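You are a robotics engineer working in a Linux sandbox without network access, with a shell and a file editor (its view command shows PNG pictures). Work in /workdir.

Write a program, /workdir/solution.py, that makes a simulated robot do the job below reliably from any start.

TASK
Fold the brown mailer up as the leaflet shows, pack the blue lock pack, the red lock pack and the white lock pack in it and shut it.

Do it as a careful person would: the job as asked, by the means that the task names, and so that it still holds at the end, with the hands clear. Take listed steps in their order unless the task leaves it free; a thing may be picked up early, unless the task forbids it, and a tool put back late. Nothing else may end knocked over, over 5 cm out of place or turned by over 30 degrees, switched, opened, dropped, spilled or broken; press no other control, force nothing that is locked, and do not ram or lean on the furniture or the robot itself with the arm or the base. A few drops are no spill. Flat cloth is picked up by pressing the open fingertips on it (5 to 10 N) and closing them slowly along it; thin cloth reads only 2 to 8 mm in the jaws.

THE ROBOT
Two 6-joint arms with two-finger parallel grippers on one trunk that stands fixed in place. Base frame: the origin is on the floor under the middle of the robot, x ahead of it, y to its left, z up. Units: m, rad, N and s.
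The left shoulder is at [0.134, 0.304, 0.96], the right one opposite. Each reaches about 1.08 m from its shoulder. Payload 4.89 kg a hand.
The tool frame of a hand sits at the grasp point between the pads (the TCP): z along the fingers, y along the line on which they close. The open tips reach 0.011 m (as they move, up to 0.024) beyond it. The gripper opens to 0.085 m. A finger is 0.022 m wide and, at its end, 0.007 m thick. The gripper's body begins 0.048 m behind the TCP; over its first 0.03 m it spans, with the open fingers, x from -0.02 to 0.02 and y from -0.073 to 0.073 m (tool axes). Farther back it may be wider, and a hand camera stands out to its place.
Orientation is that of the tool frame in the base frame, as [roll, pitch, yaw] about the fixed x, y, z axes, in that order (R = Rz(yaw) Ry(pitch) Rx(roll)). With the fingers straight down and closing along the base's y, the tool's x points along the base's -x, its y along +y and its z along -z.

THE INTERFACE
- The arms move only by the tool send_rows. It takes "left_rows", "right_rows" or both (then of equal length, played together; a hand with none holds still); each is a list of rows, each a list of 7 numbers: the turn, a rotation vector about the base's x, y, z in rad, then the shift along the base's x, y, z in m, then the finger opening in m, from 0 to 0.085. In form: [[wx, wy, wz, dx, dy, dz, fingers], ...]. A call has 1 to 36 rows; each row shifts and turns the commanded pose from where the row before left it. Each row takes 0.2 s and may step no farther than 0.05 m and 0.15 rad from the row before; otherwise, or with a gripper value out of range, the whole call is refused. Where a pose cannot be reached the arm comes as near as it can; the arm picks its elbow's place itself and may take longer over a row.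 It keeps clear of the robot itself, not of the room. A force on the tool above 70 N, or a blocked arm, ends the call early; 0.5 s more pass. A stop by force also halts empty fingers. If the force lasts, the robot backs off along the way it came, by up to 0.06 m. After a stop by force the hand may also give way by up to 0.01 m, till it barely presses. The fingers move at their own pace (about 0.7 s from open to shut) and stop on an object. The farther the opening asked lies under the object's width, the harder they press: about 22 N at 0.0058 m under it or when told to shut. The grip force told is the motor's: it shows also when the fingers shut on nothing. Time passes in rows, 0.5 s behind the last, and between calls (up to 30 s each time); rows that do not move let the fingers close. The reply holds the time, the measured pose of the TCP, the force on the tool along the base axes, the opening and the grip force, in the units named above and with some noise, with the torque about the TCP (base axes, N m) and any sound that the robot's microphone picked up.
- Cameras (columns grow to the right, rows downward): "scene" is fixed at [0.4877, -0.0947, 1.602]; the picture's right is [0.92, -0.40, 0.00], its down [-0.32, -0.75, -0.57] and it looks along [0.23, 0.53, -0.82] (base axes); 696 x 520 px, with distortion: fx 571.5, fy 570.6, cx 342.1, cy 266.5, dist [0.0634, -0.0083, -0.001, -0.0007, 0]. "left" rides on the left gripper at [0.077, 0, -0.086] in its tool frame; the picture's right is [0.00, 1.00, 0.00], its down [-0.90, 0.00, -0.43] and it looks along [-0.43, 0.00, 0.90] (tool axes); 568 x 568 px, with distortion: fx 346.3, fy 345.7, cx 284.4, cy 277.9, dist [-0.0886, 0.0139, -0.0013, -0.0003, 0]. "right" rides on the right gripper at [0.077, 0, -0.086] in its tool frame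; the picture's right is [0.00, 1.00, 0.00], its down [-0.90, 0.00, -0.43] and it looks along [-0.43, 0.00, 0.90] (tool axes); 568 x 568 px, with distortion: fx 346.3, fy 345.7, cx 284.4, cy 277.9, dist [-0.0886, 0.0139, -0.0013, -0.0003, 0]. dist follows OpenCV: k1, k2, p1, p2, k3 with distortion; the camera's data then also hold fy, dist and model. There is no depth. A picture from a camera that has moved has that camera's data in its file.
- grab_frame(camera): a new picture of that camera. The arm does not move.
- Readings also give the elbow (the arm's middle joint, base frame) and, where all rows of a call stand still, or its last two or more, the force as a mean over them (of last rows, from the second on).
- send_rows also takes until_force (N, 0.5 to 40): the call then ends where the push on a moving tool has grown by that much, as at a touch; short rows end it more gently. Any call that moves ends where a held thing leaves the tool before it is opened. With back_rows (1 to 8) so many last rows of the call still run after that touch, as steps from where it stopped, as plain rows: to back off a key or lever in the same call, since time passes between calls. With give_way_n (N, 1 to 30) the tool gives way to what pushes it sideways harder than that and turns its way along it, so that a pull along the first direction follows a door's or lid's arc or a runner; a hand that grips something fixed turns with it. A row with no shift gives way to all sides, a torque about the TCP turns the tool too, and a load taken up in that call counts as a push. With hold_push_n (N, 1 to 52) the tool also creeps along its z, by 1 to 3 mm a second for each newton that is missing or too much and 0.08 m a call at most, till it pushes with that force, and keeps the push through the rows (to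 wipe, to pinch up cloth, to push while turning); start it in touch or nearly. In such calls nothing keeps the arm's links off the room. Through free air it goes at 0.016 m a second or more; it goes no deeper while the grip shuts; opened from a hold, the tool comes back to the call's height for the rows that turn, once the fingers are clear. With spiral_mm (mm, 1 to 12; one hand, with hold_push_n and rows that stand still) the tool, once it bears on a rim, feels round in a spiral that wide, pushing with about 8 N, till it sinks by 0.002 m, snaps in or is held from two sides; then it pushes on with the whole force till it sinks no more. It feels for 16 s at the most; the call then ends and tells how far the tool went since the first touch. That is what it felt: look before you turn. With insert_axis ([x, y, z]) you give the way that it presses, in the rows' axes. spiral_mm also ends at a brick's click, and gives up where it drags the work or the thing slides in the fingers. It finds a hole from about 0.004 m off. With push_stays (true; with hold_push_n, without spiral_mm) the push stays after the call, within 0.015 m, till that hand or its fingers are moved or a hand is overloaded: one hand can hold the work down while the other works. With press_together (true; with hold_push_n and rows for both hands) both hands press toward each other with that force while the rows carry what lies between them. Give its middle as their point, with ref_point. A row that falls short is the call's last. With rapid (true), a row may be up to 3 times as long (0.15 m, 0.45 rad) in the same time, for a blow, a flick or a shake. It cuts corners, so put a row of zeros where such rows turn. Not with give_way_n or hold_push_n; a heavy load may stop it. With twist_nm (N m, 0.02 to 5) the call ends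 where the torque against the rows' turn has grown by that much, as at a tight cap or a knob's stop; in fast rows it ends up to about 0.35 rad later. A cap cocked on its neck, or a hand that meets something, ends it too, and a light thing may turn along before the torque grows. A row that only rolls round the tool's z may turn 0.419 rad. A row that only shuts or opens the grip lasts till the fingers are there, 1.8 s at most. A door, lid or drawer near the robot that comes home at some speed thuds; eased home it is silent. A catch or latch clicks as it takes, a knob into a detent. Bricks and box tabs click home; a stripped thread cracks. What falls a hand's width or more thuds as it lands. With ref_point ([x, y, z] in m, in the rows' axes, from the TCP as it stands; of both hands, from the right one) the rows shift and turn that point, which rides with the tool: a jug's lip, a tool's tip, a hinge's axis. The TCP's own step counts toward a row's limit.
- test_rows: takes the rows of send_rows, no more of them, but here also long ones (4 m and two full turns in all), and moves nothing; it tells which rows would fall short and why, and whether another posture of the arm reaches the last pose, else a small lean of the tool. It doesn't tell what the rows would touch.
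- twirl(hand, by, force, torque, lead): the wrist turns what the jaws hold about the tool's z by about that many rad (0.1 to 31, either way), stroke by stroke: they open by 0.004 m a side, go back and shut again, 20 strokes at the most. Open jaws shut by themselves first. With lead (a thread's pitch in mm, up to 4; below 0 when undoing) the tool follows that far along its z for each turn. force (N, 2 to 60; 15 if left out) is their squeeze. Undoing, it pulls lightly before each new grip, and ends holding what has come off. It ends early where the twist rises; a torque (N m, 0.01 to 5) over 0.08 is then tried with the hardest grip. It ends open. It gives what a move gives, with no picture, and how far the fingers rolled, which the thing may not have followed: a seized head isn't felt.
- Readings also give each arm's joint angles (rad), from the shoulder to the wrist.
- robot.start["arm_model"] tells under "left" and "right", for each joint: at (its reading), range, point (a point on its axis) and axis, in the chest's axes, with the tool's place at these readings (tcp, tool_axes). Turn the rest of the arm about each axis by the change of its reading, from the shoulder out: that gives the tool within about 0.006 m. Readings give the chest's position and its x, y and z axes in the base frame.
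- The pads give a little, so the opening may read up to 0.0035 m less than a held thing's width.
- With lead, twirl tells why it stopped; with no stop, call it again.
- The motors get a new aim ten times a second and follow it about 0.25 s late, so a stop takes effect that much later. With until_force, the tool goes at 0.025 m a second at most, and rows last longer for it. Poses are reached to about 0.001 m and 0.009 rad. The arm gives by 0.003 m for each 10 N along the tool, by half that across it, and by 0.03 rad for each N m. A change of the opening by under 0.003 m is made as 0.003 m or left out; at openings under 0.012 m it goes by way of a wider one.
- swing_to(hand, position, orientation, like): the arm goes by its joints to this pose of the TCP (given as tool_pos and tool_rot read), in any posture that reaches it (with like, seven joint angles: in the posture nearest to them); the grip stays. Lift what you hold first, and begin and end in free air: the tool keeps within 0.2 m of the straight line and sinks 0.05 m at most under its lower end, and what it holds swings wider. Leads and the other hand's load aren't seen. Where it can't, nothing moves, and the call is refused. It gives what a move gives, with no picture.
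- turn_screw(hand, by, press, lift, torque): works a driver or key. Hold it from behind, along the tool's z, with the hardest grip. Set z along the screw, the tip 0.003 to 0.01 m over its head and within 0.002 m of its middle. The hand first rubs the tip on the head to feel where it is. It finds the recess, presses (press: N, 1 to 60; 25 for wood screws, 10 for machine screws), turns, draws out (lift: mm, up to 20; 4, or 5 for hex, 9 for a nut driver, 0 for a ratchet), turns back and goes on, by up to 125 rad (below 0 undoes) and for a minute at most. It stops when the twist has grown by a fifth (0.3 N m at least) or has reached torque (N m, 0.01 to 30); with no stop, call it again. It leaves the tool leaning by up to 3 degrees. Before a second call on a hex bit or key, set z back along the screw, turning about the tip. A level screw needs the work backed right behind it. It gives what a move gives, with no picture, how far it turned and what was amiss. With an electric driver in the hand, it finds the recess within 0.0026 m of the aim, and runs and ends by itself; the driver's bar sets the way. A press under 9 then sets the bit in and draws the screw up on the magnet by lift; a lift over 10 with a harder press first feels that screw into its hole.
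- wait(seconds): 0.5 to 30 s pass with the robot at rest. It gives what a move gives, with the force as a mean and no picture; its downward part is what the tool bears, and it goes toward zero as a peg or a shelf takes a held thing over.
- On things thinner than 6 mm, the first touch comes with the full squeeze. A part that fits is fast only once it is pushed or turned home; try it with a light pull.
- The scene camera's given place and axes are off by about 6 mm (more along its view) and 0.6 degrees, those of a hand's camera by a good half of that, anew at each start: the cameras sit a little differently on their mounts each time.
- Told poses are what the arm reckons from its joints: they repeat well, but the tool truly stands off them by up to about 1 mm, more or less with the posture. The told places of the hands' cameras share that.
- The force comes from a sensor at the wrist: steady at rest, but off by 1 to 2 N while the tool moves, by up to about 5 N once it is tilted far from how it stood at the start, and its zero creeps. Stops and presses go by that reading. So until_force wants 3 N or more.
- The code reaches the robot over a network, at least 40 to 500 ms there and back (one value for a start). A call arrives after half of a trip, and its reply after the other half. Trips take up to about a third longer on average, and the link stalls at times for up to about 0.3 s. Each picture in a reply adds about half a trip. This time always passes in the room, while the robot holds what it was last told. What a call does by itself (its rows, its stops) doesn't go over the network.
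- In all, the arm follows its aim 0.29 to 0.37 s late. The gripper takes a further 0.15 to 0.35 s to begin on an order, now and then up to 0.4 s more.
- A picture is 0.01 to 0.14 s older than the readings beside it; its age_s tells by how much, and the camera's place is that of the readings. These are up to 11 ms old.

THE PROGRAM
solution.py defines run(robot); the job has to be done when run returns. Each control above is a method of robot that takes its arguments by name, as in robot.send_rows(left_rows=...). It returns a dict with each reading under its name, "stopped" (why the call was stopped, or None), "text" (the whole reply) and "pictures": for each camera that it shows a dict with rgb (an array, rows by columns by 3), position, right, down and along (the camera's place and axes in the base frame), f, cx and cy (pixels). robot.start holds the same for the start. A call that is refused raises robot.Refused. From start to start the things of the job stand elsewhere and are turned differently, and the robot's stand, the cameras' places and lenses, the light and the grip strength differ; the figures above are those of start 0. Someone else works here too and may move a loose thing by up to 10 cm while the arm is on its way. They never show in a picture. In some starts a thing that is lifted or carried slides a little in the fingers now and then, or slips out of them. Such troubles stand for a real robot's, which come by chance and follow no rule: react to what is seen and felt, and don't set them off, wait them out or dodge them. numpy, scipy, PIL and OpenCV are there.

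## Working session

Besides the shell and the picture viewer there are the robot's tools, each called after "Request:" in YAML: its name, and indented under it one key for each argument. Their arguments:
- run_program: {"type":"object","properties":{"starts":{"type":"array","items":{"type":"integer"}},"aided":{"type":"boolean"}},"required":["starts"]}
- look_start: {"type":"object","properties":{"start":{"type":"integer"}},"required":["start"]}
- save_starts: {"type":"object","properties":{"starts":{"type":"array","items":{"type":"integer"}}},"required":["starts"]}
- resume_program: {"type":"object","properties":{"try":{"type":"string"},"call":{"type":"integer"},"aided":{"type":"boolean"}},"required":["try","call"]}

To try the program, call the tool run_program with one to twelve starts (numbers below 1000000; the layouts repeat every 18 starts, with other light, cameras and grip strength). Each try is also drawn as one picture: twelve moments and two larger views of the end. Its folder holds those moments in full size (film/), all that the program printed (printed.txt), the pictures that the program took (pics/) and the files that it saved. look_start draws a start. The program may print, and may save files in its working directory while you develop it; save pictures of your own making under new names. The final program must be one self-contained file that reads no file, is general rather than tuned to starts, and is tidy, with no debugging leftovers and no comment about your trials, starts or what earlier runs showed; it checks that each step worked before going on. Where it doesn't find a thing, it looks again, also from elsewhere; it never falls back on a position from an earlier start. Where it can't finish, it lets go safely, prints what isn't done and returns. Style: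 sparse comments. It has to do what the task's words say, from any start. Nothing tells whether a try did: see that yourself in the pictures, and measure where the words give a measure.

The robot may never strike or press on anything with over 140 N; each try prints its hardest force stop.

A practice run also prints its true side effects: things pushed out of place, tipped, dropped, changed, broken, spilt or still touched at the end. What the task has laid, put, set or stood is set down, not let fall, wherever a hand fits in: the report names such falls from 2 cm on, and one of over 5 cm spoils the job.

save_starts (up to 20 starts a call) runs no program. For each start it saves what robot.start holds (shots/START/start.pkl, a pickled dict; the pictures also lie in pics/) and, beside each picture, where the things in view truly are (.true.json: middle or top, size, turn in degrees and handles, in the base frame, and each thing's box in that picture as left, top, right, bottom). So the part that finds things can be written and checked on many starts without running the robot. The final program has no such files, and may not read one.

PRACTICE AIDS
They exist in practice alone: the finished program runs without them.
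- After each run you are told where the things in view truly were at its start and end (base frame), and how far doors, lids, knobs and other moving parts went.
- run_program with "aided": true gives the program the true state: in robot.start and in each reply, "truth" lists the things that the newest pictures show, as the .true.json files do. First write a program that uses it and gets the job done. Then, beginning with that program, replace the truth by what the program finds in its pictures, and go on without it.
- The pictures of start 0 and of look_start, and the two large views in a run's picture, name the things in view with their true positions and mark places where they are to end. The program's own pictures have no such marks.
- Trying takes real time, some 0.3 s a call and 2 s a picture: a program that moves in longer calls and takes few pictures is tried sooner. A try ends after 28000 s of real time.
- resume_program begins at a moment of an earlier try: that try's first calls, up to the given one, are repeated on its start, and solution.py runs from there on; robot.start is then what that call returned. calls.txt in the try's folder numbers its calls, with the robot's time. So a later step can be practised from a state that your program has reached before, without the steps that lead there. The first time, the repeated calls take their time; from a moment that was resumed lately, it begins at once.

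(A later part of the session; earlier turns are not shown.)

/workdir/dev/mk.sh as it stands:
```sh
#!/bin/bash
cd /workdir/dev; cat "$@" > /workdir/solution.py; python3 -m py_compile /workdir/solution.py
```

```bash
cd /workdir/dev; cat core.py
```

```text
"""Folds the mailer, packs the three lock packs in it and shuts it.

A model of the blank is fitted to the hand cameras' pictures after every step, and the first step that
the fit shows not to be done is taken next. Walls are raised from below where they overhang the bench.
Lengths are in mm and angles in degrees, except where the robot is spoken to.
"""
import itertools
import math
import re
from collections import Counter
from contextlib import suppress

import cv2
import numpy as np
from scipy.spatial.distance import cdist
from scipy.spatial.transform import Rotation

HANDS = ('left', 'right')
CAMERAS = HANDS + ('scene',)
HAND = {-1: 'left', 1: 'right'}
SIDE = {'left': -1, 'right': 1}
OTHER = {'left': 'right', 'right': 'left'}
ALONG_X, UP = np.array([1.0, 0.0, 0.0]), np.array([0.0, 0.0, 1.0])
COLOURS = ('blue', 'red', 'white')
OPEN = 85.0
WORK_HEIGHT, EASY_REACH = 750.0, 800.0  # where the search for the work begins
GOOD_FIT = 0.6
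EAR_IN = 80


class Trouble(Exception):
    pass


def vec(*a):
    return np.array(a, float)


def norm(v):
    return float(np.linalg.norm(v))


def dot(a, b):
    return np.einsum('...i,...i', a, b)


def unit(v):
    return v / np.maximum(np.linalg.norm(v, axis=-1, keepdims=True), 1e-9)


def distance_to(targets, points):
    """How far each of the points lies from the nearest target, seen from above."""
    return cdist(np.asarray(points)[:, :2], np.asarray(targets)[:, :2]).min(1, initial=np.inf)


def sin(a):
    return math.sin(math.radians(a))


def cos(a):
    return math.cos(math.radians(a))


def heading(a):
    return vec(cos(a), sin(a), 0)


def bearing(v):
    return math.degrees(math.atan2(v[1], v[0]))


def wrap(a):
    return (a + 180) % 360 - 180


def arc(a, b, step=8):
    return np.linspace(a, b, max(1, math.ceil(abs(b - a) / step)) + 1)[1:]


def turn(axis, a):
    """The rotation about a unit axis."""
    x, y, z = axis
    K = np.array([[0, -z, y], [z, 0, -x], [-y, x, 0]], float)
    return np.eye(3) + sin(a) * K + (1 - cos(a)) * K @ K


def tool(camera, lean_to=0.0, lean=0.0):
    """Fingers down with the camera towards one bearing, then leant so that the wrist goes towards another."""
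    return turn(heading(lean_to + 90), lean) @ np.column_stack([heading(camera), heading(camera - 90), -UP])


def tool_angles(R):
    lean, lean_to = math.degrees(math.acos(np.clip(-R[2, 2], -1, 1))), bearing(-R[:, 2])
    return bearing(turn(heading(lean_to + 90), -lean) @ R[:, 0]), lean_to, lean


def tip_length(gap):
    return float(np.interp(gap, [0, 20, 40, 60, 75, 85], [24, 24.3, 22.6, 19, 14.8, 11]))


class Pose:
    """A hand's pose, given by the point midway between its fingertips."""

    def __init__(self, tip, R, gap):
        self.tip, self.R, self.gap = np.asarray(tip, float), R, float(gap)

    @property
    def tcp(self):
        return self.tip - self.R[:, 2] * tip_length(self.gap)

    def moved(self, d):
        return Pose(self.tip + d, self.R, self.gap)

    def back(self, d):
        return self.moved(-d * self.R[:, 2])

    def opened(self, gap):
        return Pose(self.tip, self.R, gap)

    def spheres(self):
        """Centres and radii of balls that stand for the hand with its camera."""
        g = self.gap / 2
        finger = ((g + 4, -9, 12), (g + 5, -28, 13), (g + 16, -50, 19), (50, -80, 22))
        body = [(0, 0, -90, 28), (0, 0, -145, 42), (0, 0, -195, 42), (0, 0, -255, 55), (-44, 0, -122, 25), (82, 0, -120, 27)]
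        s = np.array([(0, k * y, z, r) for k in (-1, 1) for y, z, r in finger] + body)
        return self.tip + s[:, :3] @ self.R.T, s[:, 3]

    def room(self, points):
        centres, radii = self.spheres()
        return (cdist(centres, points) - radii[:, None]).min(initial=100)


class Frame:
    """A frame that lies on the bench top."""

    def __init__(self, origin, yaw):
        self.o, self.yaw, self.R = np.asarray(origin, float), wrap(yaw), turn(UP, yaw)

    def at(self, *p):
        return self.o + np.asarray(p[0] if len(p) == 1 else (p + (0,))[:3], float) @ self.R.T

    def local(self, p):
        return (np.asarray(p, float) - self.o) @ self.R

    def pose(self, tip, R, gap):
        return Pose(self.at(tip), self.R @ R, gap)

    def sub(self, x, y, yaw=0.0):
        return Frame(self.at(x, y), self.yaw + yaw)

    def towards(self, goal, step=12.0, pivot=0.0):
        """Frames from this one to the goal, with the point at y = pivot going straight."""
        a, b, change = self.at(0, pivot), goal.at(0, pivot), wrap(goal.yaw - self.yaw)
        n = max(2, math.ceil(abs(change) / 4), math.ceil(norm(b - a) / step))
        return [Frame(a + (b - a) * t, self.yaw + change * t).sub(0, -pivot) for t in np.linspace(0, 1, n + 1)]


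class Rig:
    """The two arms."""

    def __init__(self, robot):
        self.robot, self.last = robot, robot.start
        chest, axes = np.array(self.last['chest position']), np.array(self.last['chest axes'])
        self.base = {h: 1000 * (chest + np.array(self.last['arm_model'][h]['point'][0]) @ axes) for h in HANDS}
        self.aim = {h: self.measured(h) for h in HANDS}
        self.bench, self.keep_off, self.carrying, self.clicks = WORK_HEIGHT, np.zeros((0, 3)), None, 0

    def gap(self, h):
        return 1000 * self.last[h + '_finger_gap']

    def force(self, h):
        return np.array(self.last.get(h + '_mean force', self.last[h + '_ft_force']))

    def measured(self, h, gap=None):
        R = Rotation.from_euler('xyz', self.last[h + '_tool_rot']).as_matrix()
        gap = min(OPEN, max(0.0, self.gap(h))) if gap is None else gap
        return Pose(1000 * np.array(self.last[h + '_tool_pos']) + R[:, 2] * tip_length(gap), R, gap)

    def home(self, h, point):
        return bearing(self.base[h] - point)

    def note(self, reply):
        self.last = reply
        self.clicks += len(re.findall(r'heard:[^\n]*click', reply['text']))

    def wait(self, seconds):
        self.note(self.robot.wait(seconds=seconds))

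    def joints(self, h, pose):
        """Joint angles (rad) with the elbow up and the arm's corner points, or None out of reach."""
        s, z = SIDE[h], pose.R[:, 2]
        wrist = pose.tcp - 242 * z - self.base[h]
        far = math.hypot(wrist[0], wrist[1])
        if far < 170:
            return None
        swing = math.atan2(wrist[1], wrist[0]) - s * math.asin(134 / far)
        out, across = vec(math.cos(swing), math.sin(swing), 0), s * vec(-math.sin(swing), math.cos(swing), 0)
        pitch = math.atan2(z @ out, -z[2])
        link = out * math.cos(pitch) + UP * math.sin(pitch)
        knee = wrist - 100 * link
        c = ((knee @ out) ** 2 + knee[2] ** 2 - 425 ** 2 - 392 ** 2) / (2 * 425 * 392)
        if abs(c) > 0.995:
            return None
        q3 = math.acos(c)
        q2 = math.atan2(knee @ out, knee[2]) - math.atan2(392 * math.sin(q3), 425 + 392 * c)
        q6 = s * math.atan2(link @ pose.R[:, 1], -link @ pose.R[:, 0])
        q = vec(s * swing, q2, q3, q2 + q3 + pitch, math.acos(np.clip(z @ across, -1, 1)), q6)
        elbow = 425 * (out * math.sin(q2) + UP * math.cos(q2))
        return q, self.base[h] + np.array([elbow, knee - 134 * across, knee, wrist])

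    def ease(self, h, *poses):
        """How far (rad) the joints keep from their limits and from a stretched arm or wrist; negative out of reach."""
        worst, before = 1.0, None
        for pose in poses:
            found = self.joints(h, pose)
            if found is None:
                return -1.0
            q = found[0]
            if before is not None and abs(q[5] - before) > math.pi:
                return -1.0
            worst = min(worst, q[2] - 0.2, 2.8 - q[2], q[3] + 1.05, 4.65 - q[3], q[4] - 0.1, 2.9 - q[4], 2.98 - abs(q[5]))
            before = q[5]
        return worst

    def move(self, h, *poses, step=45.0, swing=8.0, rest=0, **options):
        """Goes through the poses in straight lines and tells why it was stopped, if it was."""
        rows, reached, a = [], [], self.aim[h]
        for b in poses:
            w = Rotation.from_matrix(b.R @ a.R.T).as_rotvec()
            length = max(norm(b.tip - a.tip), norm(b.tcp - a.tcp))
            n = max(1, math.ceil(max(length / step, math.degrees(norm(w)) / swing) - 1e-6))
            before = a
            for i in range(1, n + 1):
                now = Pose(a.tip + (b.tip - a.tip) * i / n, Rotation.from_rotvec(w * i / n).as_matrix() @ a.R, b.gap)
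                shift = (b.tcp - a.tcp) / n if a.gap != b.gap else now.tcp - before.tcp
                rows.append([float(x) for x in (*(w / n), *(shift / 1000), b.gap / 1000)])
                reached.append(now)
                before = now
            a = b
        moving = len(rows)
        rows += [[0.0] * 6 + [a.gap / 1000]] * rest
        reached += [a] * rest
        for i in range(0, len(rows), 36):
            try:
                self.note(self.robot.send_rows(**{h + '_rows': rows[i:i + 36]}, **options))
            except self.robot.Refused as refusal:
                return f'refused: {refusal}'
            aim = self.aim[h] = reached[min(i + 36, len(rows)) - 1]
            stopped = self.last['stopped']
            if stopped:
                other = self.aim[OTHER[h]]
                self.aim = {k: self.measured(k, self.aim[k].gap) for k in HANDS}
                if 'left the tool' not in stopped or self.carrying:
                    return stopped
                # Fingers that only press on the card are sometimes taken for a grip.
                if norm(other.tip - self.aim[OTHER[h]].tip) > 2:
                    self.move(OTHER[h], other, step=5)
                row = re.search(r'row (\d+)', stopped)
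                todo = reached[min(i + (int(row[1]) if row else 1), moving - 1):moving]
                return self.move(h, *todo, step=step, swing=swing, rest=rest, **options)
            there = self.measured(h, aim.gap)
            if norm(there.tcp - aim.tcp) > 5 + norm(self.force(h)):
                self.aim[h] = there
                return 'out of reach'
        return None

    def go(self, h, *poses, **options):
        stopped = self.move(h, *poses, **options)
        if stopped:
            raise Trouble(f'the {h} hand was stopped: {stopped}')

    def route(self, h, a, b):
        """Poses from a to b that turn the camera the way round that the wrist allows."""
        ends = []
        for p in (a, b):
            camera, lean_to, lean = tool_angles(p.R)
            found, home = self.joints(h, p), self.home(h, p.tcp - 242 * p.R[:, 2])
            roll = -SIDE[h] * math.degrees(found[0][5]) if found else wrap(camera - home)
            ends.append((camera, roll, heading(lean_to) * lean, home))
        (c0, n0, l0, h0), (c1, n1, l1, h1) = ends
        change = n1 - n0 + wrap(h1 - h0)
        change += wrap(c1 - c0 - change)
        turns = abs(change), norm(l1 - l0)
        n = max(1, math.ceil(max(sum(turns) / 10, max(turns) / 8, norm(b.tip - a.tip) / 40)))
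        way = []
        for t in np.arange(1, n + 1) / n:
            lean = l0 + (l1 - l0) * t
            way.append(Pose(a.tip + (b.tip - a.tip) * t, tool(c0 + change * t, bearing(lean), norm(lean)), b.gap))
        return way

    def body(self, h, pose):
        """Balls for the hand and its arm."""
        centres, radii = pose.spheres()
        found = self.joints(h, pose)
        if found is None:
            return centres, radii
        elbow, bend, knee, _ = found[1]
        arm = np.vstack([knee, np.linspace(bend, elbow, 6), np.linspace(elbow, self.base[h], 5)[1:-1]])
        return np.vstack([centres, arm]), np.concatenate([radii, [58] * len(arm)])

    def apart(self, h, pose):
        (centres, radii), (others, sizes) = self.body(h, pose), self.body(OTHER[h], self.aim[OTHER[h]])
        return (cdist(centres, others) - radii[:, None] - sizes).min()

    def clearance(self, h, pose):
        load = pose.tip + np.outer([-22, 22] * (self.carrying == h), pose.R[:, 0])
        return min(self.apart(h, pose), pose.room(self.keep_off), cdist(load, self.keep_off).min(initial=200) - 18)

    def travel(self, h, goal):
        """Goes through free air: straight if that is clear of the work and the other hand, else over or round."""
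        a = self.aim[h]
        if norm(goal.tip - a.tip) < 3 and np.allclose(goal.R, a.R, atol=0.02) and goal.gap == a.gap:
            return
        ends, ways = [(p.tip, self.clearance(h, p) - 3) for p in (a, goal)], []

        def spare(pose):
            return self.clearance(h, pose) - min(26, *(room + 0.2 * norm(pose.tip - end) for end, room in ends))

        for height, back in ((0, 0), (120, 0), (170, 0), (0, 120), (225, 0), (170, 120), (225, 120), (280, 60), (225, 220)):
            aside = heading(self.home(h, goal.tip)) * back
            via = [p.moved(UP * max(0, self.bench + height - p.tip[2]) + aside) for p in (a, goal)]
            stops = [a] + (via if height or back else []) + [goal]
            way = [p for u, v in zip(stops, stops[1:]) for p in self.route(h, u, v)]
            strain = min(0, self.ease(h, *way) - min(0, self.ease(h, a), self.ease(h, goal)))
            ways.append((min(0, *map(spare, way)) + 300 * strain, way))
            if ways[-1][0] == 0:
                break
        way = max(ways, key=lambda w: w[0])[1]
        if min(self.clearance(h, p) for p in way) < min(0, *(room for _, room in ends)) - 2 or self.apart(h, goal) < -15:
            raise Trouble(f'the {h} hand has no free way')
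        stopped = self.move(h, *way, swing=8.5, rest=2)
        if stopped and (stopped != 'out of reach' or norm(self.aim[h].tip - goal.tip) > 30):
            raise Trouble(f'the {h} hand was stopped on its way: {stopped}')
        self.aim[h] = self.measured(h, goal.gap)
```

```bash
cd /workdir/dev; sed -n 288,508p job.py; cat main.py r_aided.py
```

```text
            return corners[:, 1].min() > -8 and in_reach and abs(wrap(self.M.yaw - self.G.yaw)) < 25
        self.bring(self.G, there)

    def drag(self, goal):
        """Slides the flat blank with the open fingertips on one of its side walls; it lags behind their turn."""
        rig, lag = self.rig, np.clip(0.2 * wrap(goal.yaw - self.M.yaw), -12, 12)
        frames, plans = self.M.towards(goal.sub(0, 0, lag), pivot=40), []
        y, gap = (0, 72) if self.angles['back'] < 30 else (-16, 46)
        for h, s, camera in itertools.product(HANDS, (-1, 1), (0, 180)):
            way = []
            for F in frames:
                pose = F.pose(vec(s * 112, y, BOARD), tool(camera), gap)
                in_reach = rig.ease(h, *way[-1:], *raised(pose, 75)) >= 0.1
                if self.B.local(pose.tip)[1] < 58 or abs(wrap(F.yaw - self.M.yaw)) > 80 or not in_reach:
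                    break
                way.append(pose)
            plans.append((len(way), rig.ease(h, *way), h, way))
        n, _, h, way = max(plans, key=lambda p: p[:2])
        if n < 3:
            raise Trouble('the blank cannot be reached')
        self.park(OTHER[h])
        self.press(h, way[0], 12)
        depth = rig.aim[h].tip - way[0].tip
        rig.go(h, *[p.moved(depth) for p in way[1:]], step=12.1, rest=3)
        self.expect({}, frames[n - 1].sub(0, 0, -lag * n / len(frames)))
        self.lift(h)

    def carry(self, goal):
        """Carries the tray by its front wall; with packs in it, it slides."""
        rig, wall, frames = self.rig, self.angles['front'], self.M.towards(goal)
        x, up, lift = (22, 27, 1) if self.packed else (0, 17, 7)
        tip = vec(x, -WALL_Y - up * cos(wall), 1.5 + up * sin(wall))
        plans = [(h, [F.pose(tip, tool(camera, -90, 90 - wall), 0) for F in frames]) for h in HANDS for camera in (0, 180)]
        h, way = max(plans, key=lambda p: rig.ease(p[0], p[1][0].back(60), *p[1], p[1][-1].back(90)))
        self.park(OTHER[h])
        self.approach(h, way[0].opened(30), 60)
        rig.go(h, way[0], rest=4)
        if 1 < rig.gap(h) < 7:
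            rig.carrying = h
            stopped = rig.move(h, *[p.moved(lift * UP) for p in way], way[-1], step=15, rest=2)
            rig.carrying = None
            at = min(range(len(way)), key=lambda i: norm(way[i].tip - rig.aim[h].tip))
            self.expect({}, frames[at] if stopped else goal)
        rig.move(h, rig.aim[h].opened(30), rest=4)
        rig.go(h, rig.aim[h].back(90))

    # Folding. A crease springs back to about three fifths of its widest bend, so each is bent to `top` and held.

    def fold_wall(self, w, top):
        rig, s = self.rig, self.lid_side
        h, name, end = HAND[s * w], *(('back', 223) if w > 0 else ('front', -92.5))

        def inset(y):
            return self.edge_at(vec(0, y, 0), s * ALONG_X)

        self.bring(self.S, lambda: self.near_to(self.S, 25, 6) and all(27 < inset(y) < 45 - 3 * w for y in (0, end)))
        M, start = self.M, self.angles[name]
        x = min(69 - 3 * w, inset(end) + 26)
        if w > 0:
            keys = np.array([(0, 160, x), (30, 152, x), (70, 148, 50), (98, 135, 10), (101, 35, -10), (top, 35, -10)])
        else:
            keys = np.array([(5, 35, x), (55, 35, x), (105, 35, 59), (top, 35, 59)])
        keys = [a + (b - a) * t for a, b in zip(keys, keys[1:]) for t in np.arange(7) / 6]
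        flap = start + min(0, self.angles['lid']) * (w > 0)
        keys = [key for key in keys if key[0] >= min(flap - 12, 70)]
        under = Pose(M.at(s * x, end - 3 * w, -34 - w), wall_pose(M, s, w, 0, 0, 0).R, 0)
        ready = under if flap < 15 else wall_pose(M, s, w, keys[0][0] - 8, *keys[0][1:])
        self.park(OTHER[h])
        self.approach(h, ready, 80, (wall_hold(M, s, w), 32 - 4 * w))
        way = [wall_pose(M, s, w, *key) for key in keys]
        rig.go(h, *way, step=15, rest=3)
        for _ in range(4):
            short = way[-1].tip - rig.measured(h, 0).tip
            if norm(short) < 1 or norm(rig.aim[h].tip - way[-1].tip) > 15:
                break
            rig.go(h, rig.aim[h].moved(short * min(1.2, 6 / norm(short))), step=3, rest=3)
        rig.wait(12)
        rig.go(h, *[wall_pose(M, s, w, a, np.interp(a, [80, top], [28, 35]), keys[-1][2]) for a in arc(top, 75, 15)], step=10)
        ear = -33 if w > 0 else -15
        self.expect({name: 88, (name + ' ear', -1): ear, (name + ' ear', 1): ear, **({'lid': -22} if w > 0 else {})})
        rig.go(h, rig.aim[h].moved(M.R @ vec(s * 40, 120, 0)) if w > 0 else rig.aim[h].back(70))
        self.lift(OTHER[h])

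    def fold_ears(self, s, top):
        rig, h = self.rig, HAND[s]
        self.bring_to_edge(s, 110)
        self.park(h)
        self.press(OTHER[h], base_hold(self.M, -s, 12), 26)
        for w, name in ((1, 'back'), (-1, 'front')):
            ear, wall = (name + ' ear', s), self.angles[name]
            if self.angles[ear] > EAR_IN:
                continue
            start = max(0, self.angles[ear] - 10)
            self.approach(h, ear_pose(self.M, s, w, wall, start, 8 + 42 * sin(max(0, -self.angles[ear])), 27), 60)
            rig.go(h, *[ear_pose(self.M, s, w, wall, a) for a in arc(start - 1, top, 12)], step=10, rest=3)
            rig.wait(4)
            rig.go(h, *[ear_pose(self.M, s, w, wall, a) for a in arc(top, 85, 20)], ear_pose(self.M, s, w, wall, 80, 6), step=12)
            self.expect({ear: 93, name: min(wall, 83)})
            rig.go(h, rig.aim[h].back(70))
        self.lift(OTHER[h])

    def square_back(self, s):
        """Pushes a back wall that leans out upright, by its lid."""
        rig, h, wall, lid = self.rig, HAND[s], self.angles['back'], self.angles['lid']
        self.park(OTHER[h])
        self.approach(h, lid_push(self.M, s, wall, lid, 14), 60, (base_hold(self.M, -s, 18), 22))
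        rig.go(h, lid_push(self.M, s, wall, lid), lid_push(self.M, s, 91, min(lid, -18) + 14), step=5, rest=5)
        rig.go(h, lid_push(self.M, s, 88, lid, 12), step=8)
        self.expect({'back': 89})
        rig.go(h, rig.aim[h].back(70))
        self.lift(OTHER[h])

    def roll_side(self, s):
        """Raises a side, curls it over the ears and squeezes its inner wall home."""
        rig, h = self.rig, HAND[s]
        self.bring_to_edge(s, 180)
        self.locked.discard(s)
        M, start, rig.clicks = self.M, self.angles['outer', s], 0
        curl = self.angles['top', s] + self.angles['inner', s]
        curled = curl > 45
        y = max(-42, -self.edge_at(vec(s * 190, 0, 0), vec(0, -1, 0)) - 25)
        if curled:
            ready = side_fork(M, s, 45, 40, 100 + 47 * cos(start), min(44, 47 * sin(start) + 4))
        else:
            ready = M.pose(vec(s * 183, y, -33), tool(-90, outward(s), 45), 0) if start < 20 else side_pose(M, s, start - 12, y)
        self.park(OTHER[h])
        self.approach(h, ready, 80, (base_hold(M, -s, 12), 26))
        if not curled:
            rig.go(h, *[side_pose(M, s, a, y) for a in arc(start - 5, 88)], step=12, rest=2)
            rig.go(h, side_fork(M, s, 45, 40, 126, 44), step=7, rest=3)
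        # The upper finger must bear on the inner wall before the other hand lets go.
        low = np.interp(curl, [45, 100], [33, 13])
        rig.go(h, side_fork(M, s, 45, 40, 105, (42 + low) / 2 + 4), side_fork(M, s, 45, 40, 91, low), step=6, rest=2)
        self.expect({('outer', s): 90, ('top', s): 50, ('inner', s): max(10, curl - 40)})
        self.lift(OTHER[h])
        self.park(OTHER[h])
        rig.go(h, *[side_fork(M, s, a, 40, 90.5, np.interp(a, [0, 45], [33, low])) for a in arc(45, 0, 5)], rest=2)
        # The fingers rise as they close, or the tab would jam on the base; then they push it into its slot.
        for rise in (1, 2.5):
            for key in ((34, 90.5, 24), (27, 90, 14), (20, 90, 14 + rise), (13, 90, 14 + 3 * rise), (7, 88.5, 14 + 4 * rise)):
                rig.go(h, side_fork(M, s, 0, *key), step=1.5, rest=3)
            closed = rig.gap(h) < 12
            if closed:
                rig.go(h, side_fork(M, s, 0, 7, 88.5, 4), step=1.5, rest=3)
                break
        self.expect({('top', s): 76, ('inner', s): 103, ('front ear', s): 89, ('back ear', s): 89})
        rig.go(h, side_fork(M, s, 0, 30, 100, 14), rest=3)
        rig.go(h, side_fork(M, s, 0, OPEN, 128, 24), step=5, rest=4)
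        rig.go(h, rig.aim[h].back(60), step=15)
        if closed:
            self.lock_side(s, 24)

    def lock_side(self, s, force):
        """Presses a rolled side down till its tab clicks into the base."""
        h = HAND[s]
        self.park(OTHER[h])
        self.press(h, wall_top(self.M, s), force)
        self.lift(h, 50)
        if self.rig.clicks:
            self.locked.add(s)
            self.expect({('top', s): 92, ('inner', s): 87, 'front': 87, 'back': 87})

    def fold_wing(self, s, top):
        """Starts the fold with the wing between the fingers, since a plain push would swing the lid instead."""
        rig, h = self.rig, HAND[s]
        self.bring_onto_bench(lid_reach)
        start = self.angles['wing', s]
        yaw = np.clip(start, 32, 62) if start < 70 else 32

        def fork(angle, *rest):
            return wing_fork(self.M, s, self.angles['back'], self.angles['lid'] + 8 * min(0, cos(angle)), angle, *rest)

        ready = fork(yaw, yaw, 52, 14, 31 if start < 20 else 24) if start < 70 else fork(start, yaw, 30, 27, 10)
        self.approach(h, ready, 70, (base_hold(self.M, -s, 27), 24))
        if start < 70:
            rig.go(h, *[fork(yaw, yaw, gap, 14, clear) for gap, clear in ((36, 20), (20, 9), (7, 2))], step=4, rest=2)
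            rig.go(h, *[fork(a, a, 7, 14, 2) for a in arc(yaw, 62, 6)], fork(62, 62, 7, 25), step=5)
            rig.go(h, *[fork(62, 62, gap, 25) for gap in (15, 23, 30)], step=2, rest=2)
            start = yaw = 62
        rig.go(h, *[fork(a, np.interp(a, [62, 100], [yaw, 32]), 30) for a in arc(start, top, 7)], step=10, rest=3)
        rig.wait(5)
        rig.go(h, *[fork(a, 32, 30) for a in arc(top, 85, 20)], fork(80, 32, 30, 29, 6), step=12)
        self.expect({('wing', s): 95})
        rig.go(h, rig.aim[h].back(70))
        self.lift(OTHER[h])

    def fold_tuck(self, top):
        """Bends the tuck flap, and with it leans the lid back out of the way of the packs."""
        rig, s = self.rig, self.near
        self.bring_onto_bench(lid_reach)
        h, start = HAND[s], self.angles['tuck']

        def grip(angle, gap=7):
            lid = np.interp(angle, [max(start, 55), top], [self.angles['lid'], -50])
            return tuck_grip(self.M, s, self.angles['back'], lid, angle, gap)

        self.approach(h, grip(start, 40), 60, (base_hold(self.M, -s, 27), 24))
        rig.go(h, grip(start), rest=4)
        rig.go(h, *[grip(a) for a in arc(start, top)], rest=2)
        rig.wait(5)
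        rig.go(h, *[grip(a) for a in arc(top, 62)])
        rig.go(h, rig.aim[h].opened(25), rest=3)
        self.expect({'tuck': 58, 'lid': -28})
        rig.go(h, rig.aim[h].back(60))
        self.lift(OTHER[h])

    def swing_lid(self, s):
        """Swings the lid over with the tuck flap pinched inwards, so that the flap goes in behind the front wall."""
        rig, M, h, start = self.rig, self.M, HAND[s], min(40, self.angles['back'] + self.angles['lid'] - 100)
        self.approach(h, lid_fork(M, s, start, 0, 72, 62 - start), 55)
        rig.go(h, *[lid_fork(M, s, a, 0, 72, np.interp(a, [start, 45], [62 - start, 26])) for a in arc(start, 45)], rest=2)
        rig.go(h, *[lid_fork(M, s, 45, 0, gap, 26) for gap in arc(72, 46, 4.5)], rest=2)
        rig.go(h, *[lid_fork(M, s, 45, a) for a in np.repeat([58, 75, 88, 98, 110], 2)])
        for pinch in (122, 129):
            rig.go(h, *[lid_fork(M, s, a, pinch) for a in (45, 45, 50, 54)], step=8, rest=3)
            if not rig.move(h, *[lid_fork(M, s, a, pinch) for a in arc(54, 72, 3)], until_force=7):
                break
            rig.go(h, lid_fork(M, s, 45, pinch), step=8)
        else:
            raise Trouble('the tuck flap does not go in')
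        gap, slant = rig.aim[h].gap, 90 - 72 + tool_angles(rig.aim[h].R)[2]


def run(robot):
    job = Job(robot)
    try:
        job.survey()
        job.work()
        print('The mailer is folded, packed and shut.')
    except Trouble as trouble:
        job.withdraw()
        undone = [name for name, _, _ in job.steps() if name not in job.passed]
        print(f'Stopped: {trouble}. Not done:', ', '.join(undone))
def run(robot):
    job = Logged(Spy(robot))
    try: job.survey(); job.work(); builtins.print('DONE')
    except Trouble as t: job.withdraw(); builtins.print('FAILED', t, job.label, job.robot.calls)
```

```bash
cd /workdir/dev; ./mk.sh core.py model.py see.py fit.py packs.py poses.py job.py aid.py r_aided.py; cat aid.py | head -150
```

```text
# ---- development harness (never part of the final program) ----
import pickle, base64, traceback, builtins
def print(*a, **k):
    with open('log.txt', 'a') as f: builtins.print(*a, file=f)
NAMES = {'front': 'front wall', 'back': 'back wall', 'lid': 'lid', 'tuck': 'tuck flap'}
for _s, _n in ((-1, 'left '), (1, 'right ')):
    NAMES.update({(k, _s): _n + v for k, v in {'front ear': 'front ear', 'back ear': 'back ear', 'wing': 'lid wing', 'outer': 'outer wall', 'top': 'wall top', 'inner': 'inner wall'}.items()})
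def short(k): return k[:2] if isinstance(k, str) else 'LR'[k[1] > 0] + ''.join(w[0] for w in k[0].split())
def show(a): return ' '.join(f'{short(k)}={a[k]:.0f}' for k in NAMES if k in a and abs(a[k]) > 2)
def tframe(t): return Frame(vec(1000 * t['centre'][0], 1000 * t['centre'][1], 740), t['yaw'])
def tpack(t, z=740): return Pack(vec(1000 * t['centre'][0], 1000 * t['centre'][1], z), t['yaw'], 22 if 60 < t['tilt'] < 120 else 34)
class Spy:
    def __init__(self, robot, calls=0):
        self.robot, self.start, self.Refused, self.calls, self.truth, self.fresh = robot, robot.start, robot.Refused, calls, {}, {}
        self.take(robot.start)
    def loud(self): return False
    def take(self, rep):
        tr = rep.get('truth')
        if isinstance(tr, dict): tr = tr.get('things', tr)
        self.newest = {t['name'].replace('brown mailer ', ''): t for t in tr or []}
        self.truth.update(self.newest); self.fresh.update(self.newest)
    def __getattr__(self, name):
        def call(**k):
            rep = getattr(self.robot, name)(**k); self.calls += 1
            if name == 'grab_frame': self.take(rep)
            else:
                odd = [l for l in rep['text'].split('\n') if l.startswith('heard')]
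                odd += [l[:170] for l in rep['text'].split('\n') if 'out of reach' in l]
                if odd or rep['stopped'] and ('left the tool' not in rep['stopped'] or self.loud()): print(f"   [{self.calls}]", (rep['stopped'] or '').replace('stopped in ', '').replace('the force on the tool changed by as much as was asked', 'touch')[:50], *odd)
            return rep
        return call
def plain(v):
    if isinstance(v, Pack): return ('K', v.o.tolist(), v.yaw, v.width)
    if isinstance(v, (list, set)): return list(v)
    if isinstance(v, Frame): return ('F', v.o.tolist(), v.yaw)
    if isinstance(v, Pose): return ('P', v.tip.tolist(), v.R.tolist(), v.gap)
    if isinstance(v, np.ndarray): return ('A', np.round(v, 3).tolist())
    if isinstance(v, dict): return {k: plain(x) for k, x in v.items()}
    return v
def fancy(v):
    if isinstance(v, tuple) and v and v[0] == 'K': return Pack(*v[1:])
    if isinstance(v, tuple) and v and v[0] == 'F': return Frame(v[1], v[2])
    if isinstance(v, tuple) and v and v[0] == 'P': return Pose(v[1], np.array(v[2]), v[3])
    if isinstance(v, tuple) and v and v[0] == 'A': return np.array(v[1])
    if isinstance(v, dict): return {k: fancy(x) for k, x in v.items()}
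    return v
_track, _settle, QUAL = track, settle, []
def track(views, guesses):
    S, q = _track(views, guesses); QUAL.append(round(q, 2)); return S, q
def settle(*a, **k):
    S, q = _settle(*a, **k); settle.q = q; return S, q
class Logged(Job):
    count, label, shown, snaps = 0, '', {}, []
    def __init__(self, robot):
        Job.__init__(self, robot); robot.loud = lambda: self.rig.carrying
    def snap(self, camera):
        v = Job.snap(self, camera); v.truth = self.robot.newest
        v.raw = {h: plain(self.rig.measured(h)) for h in HANDS}; self.snaps = self.snaps + [v]
        return v
    def state(self):
        d = {k: v for k, v in vars(self).items() if k not in ('rig', 'robot', 'snaps', 'seen') and not callable(v)}
        d['aim'], d['bench'], d['calls'] = self.rig.aim, self.rig.bench, self.robot.calls
        return plain(d)
    def restore(self, d):
        d = fancy(d); self.rig.aim, self.rig.bench, self.robot.calls = d.pop('aim'), d.pop('bench'), d.pop('calls')
        d['angles'] = {**self.angles, **d['angles']}; d.setdefault('clutter', vec(0, 0, 0)[None]); vars(self).update(d); self.tries = Counter(d.get('tries', {})); self.locked, self.passed = set(self.locked), set(self.passed); self.seen = Shape(self.M, dict(self.angles)); self.expect({})
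    def record(self, kind, views, state=None, **more):
        self.count += 1
        pickle.dump(dict(kind=kind, label=self.label, state=state or self.state(), truth=dict(self.robot.fresh), base=self.rig.base, **more,
                         views=[(v.camera, v.picture, v.raw, v.truth) for v in views]), open(f'rec{self.count:03d}.pkl', 'wb'))
    def true_state(self):
        T = self.robot.fresh
        return (tframe(T['brown mailer']) if 'brown mailer' in T else None), {k: T[v]['now'] for k, v in NAMES.items() if v in T}
    def keep(self):
        pickle.dump(self.state(), open(f'state{self.robot.calls:04d}.pkl', 'wb'))
    def calibrate(self):
        self.snaps = []
        try: return Job.calibrate(self)
        finally:
            self.record('first', self.snaps[:1]); self.record('calibrate', self.snaps[-8:]); M = self.true_state()[0]
            print('calibrate', len(self.snaps), round(getattr(settle, 'q', 0), 2), round(self.rig.bench, 1), M and self.M and np.round(M.local(self.M.o)[:2], 1))
    def survey(self):
        Job.survey(self); self.record('packs', self.snaps[-10:]); self.keep()
    def look(self):
        before, M0, self.snaps, self.robot.fresh, QUAL[:] = self.state(), self.M, [], {}, []
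        try: Job.look(self)
        finally: self.record('follow', self.snaps, before)
        M, a = self.true_state(); d = M0.local(self.M.o); new = {k: v for k, v in self.angles.items() if abs(v - self.shown.get(k, 0)) > 4}; self.shown = {**self.shown, **new}
        line = f"[{self.robot.calls} t={self.rig.last['time']:.0f} r{self.count}] {self.label}: B{np.round(self.B.local(self.M.o)[:2])} {wrap(self.M.yaw - self.B.yaw):.0f} off({d[0]:.0f},{d[1]:.0f},{wrap(self.M.yaw - M0.yaw):.0f}) q{QUAL} {show(new)}"
        if M and (norm((M.o - self.M.o)[:2]) > 2.2 or abs(wrap(M.yaw - self.M.yaw)) > 1.2): line += f' POSE ERR {np.round(M.local(self.M.o)[:2], 1)} {wrap(self.M.yaw - M.yaw):.1f}'
        e = {k: self.angles.get(k, 0) - v for k, v in a.items()}
        for k in in_sight(self.angles):
            if k in e and abs(e[k] + (e.get(('top', k[1]), 0) if k[0] == 'inner' else 0)) > (3.5 if k in ('front', 'back', 'lid') else 7): line += f' ERR {short(k)}={a[k]:.0f}{e[k]:+.0f}'
        if self.label.startswith('pack'): line += ' ' + ' '.join(f'{c[0]}{np.round(self.M.local(self.packs[c].o)[:2])}' for c in self.packed)
        if self.label.startswith('shut'): line += ' true ' + show({k: v for k, v in a.items() if k in ('lid', 'tuck', 'back')})
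        print(line); self.keep()
    def confirm(self):
        self.snaps = []
        try: Job.confirm(self)
        finally:
            b = [v.bare_at(Shape(self.M, self.angles).place(FACE, FACE_PANEL), 7) for v in self.snaps]
            if sum(x.sum() for x in b) > 3: print('   confirm', [(int(x.sum()), len(x)) for x in b]); self.record('confirm', self.snaps)
    def sight_pack(self, c, views, middle, half):
        old = self.packs.get(c); ok = Job.sight_pack(self, c, views, middle, half); P = self.packs.get(c); t = [v.truth[c + ' lock pack'] for v in views if c + ' lock pack' in v.truth]
        if not ok: print(f'   [{self.robot.calls}] {c} not sighted within {half} in {len(views)} views'); self.record('pack', views, colour=c)
        elif t and (norm((tpack(t[-1]).o - P.o)[:2]) > 4.5 or tpack(t[-1]).width != P.width): print(f'   [{self.robot.calls}] {c} PACK ERR', np.round(tpack(t[-1]).local(P.o)[:2]), P.width, t[-1]['tilt']); self.record('pack', views, colour=c)
        elif old and norm(old.o - P.o) > 16 and half != 60: print(f'   [{self.robot.calls}] {c} found {norm(old.o - P.o):.0f} mm away')
        return ok
    def choose_places(self):
        Job.choose_places(self); edge = self.B
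        print('edge', round(edge.o @ edge.R[:, 1], 1), round(edge.yaw, 2), [round(F.o @ edge.R[:, 0]) for F in (edge, self.S, self.F[-1], self.F[1], self.G)], round(wrap(self.G.yaw - edge.yaw)), self.lid_side, self.near)
_travel = Rig.travel
def travel(self, h, goal):
    a = self.apart(h, goal)
    if a < 5: print(f'   apart {a:.0f}')
    return _travel(self, h, goal)
Rig.travel = travel
def tagged(cls, name):
    f = getattr(cls, name)
    def g(self, *a):
        label = self.label = name + ''.join(f' {x}' for x in a if isinstance(x, (int, str)))
        try: return f(self, *a)
        finally: self.label = label
    setattr(cls, name, g)
for _n in 'drag carry fold_wall fold_ears square_back roll_side lock_side fold_wing fold_tuck shut pack move_aside draw_near'.split(): tagged(Logged, _n)
def peek(job, tag, h, *cams):
    job.robot.fresh = {}
    for c in cams or (h, 'scene'): job.snap(c)
    M, a = job.true_state(); rig = job.rig
    print(' ', tag, show({k: v for k, v in a.items() if k in WATCH}), 'M', np.round(job.M.local(M.o)[:2]) if M else None, round(wrap(M.yaw - job.M.yaw)) if M else '', 'F', np.round(rig.force(h) @ job.M.R, 1), 'err', np.round((rig.measured(h, rig.aim[h].gap).tip - rig.aim[h].tip) @ job.M.R, 1), f'gap {rig.gap(h):.1f}')
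WATCH = ('lid', 'tuck', 'back', ('wing', 1), ('wing', -1))
def resumed(robot, cls=None):
    job = (cls or Logged)(Spy(robot)); job.restore(STATE); return job
def watched(job, every=1):
    go = job.rig.go
    def g(h, *poses, **o):
        n = len(poses)
        for i in range(0, n, max(5, n // 3) if n > 6 else n):
            go(h, *poses[i:i + (max(5, n // 3) if n > 6 else n)], **{**o, 'rest': max(2, o.get('rest', 0))})
            if o.get('step', 45) <= 20 or n > 3 and o.get('swing') != 8.5: peek(job, f'{h[0]}{n}', h)
    job.rig.go = g
    return go
```

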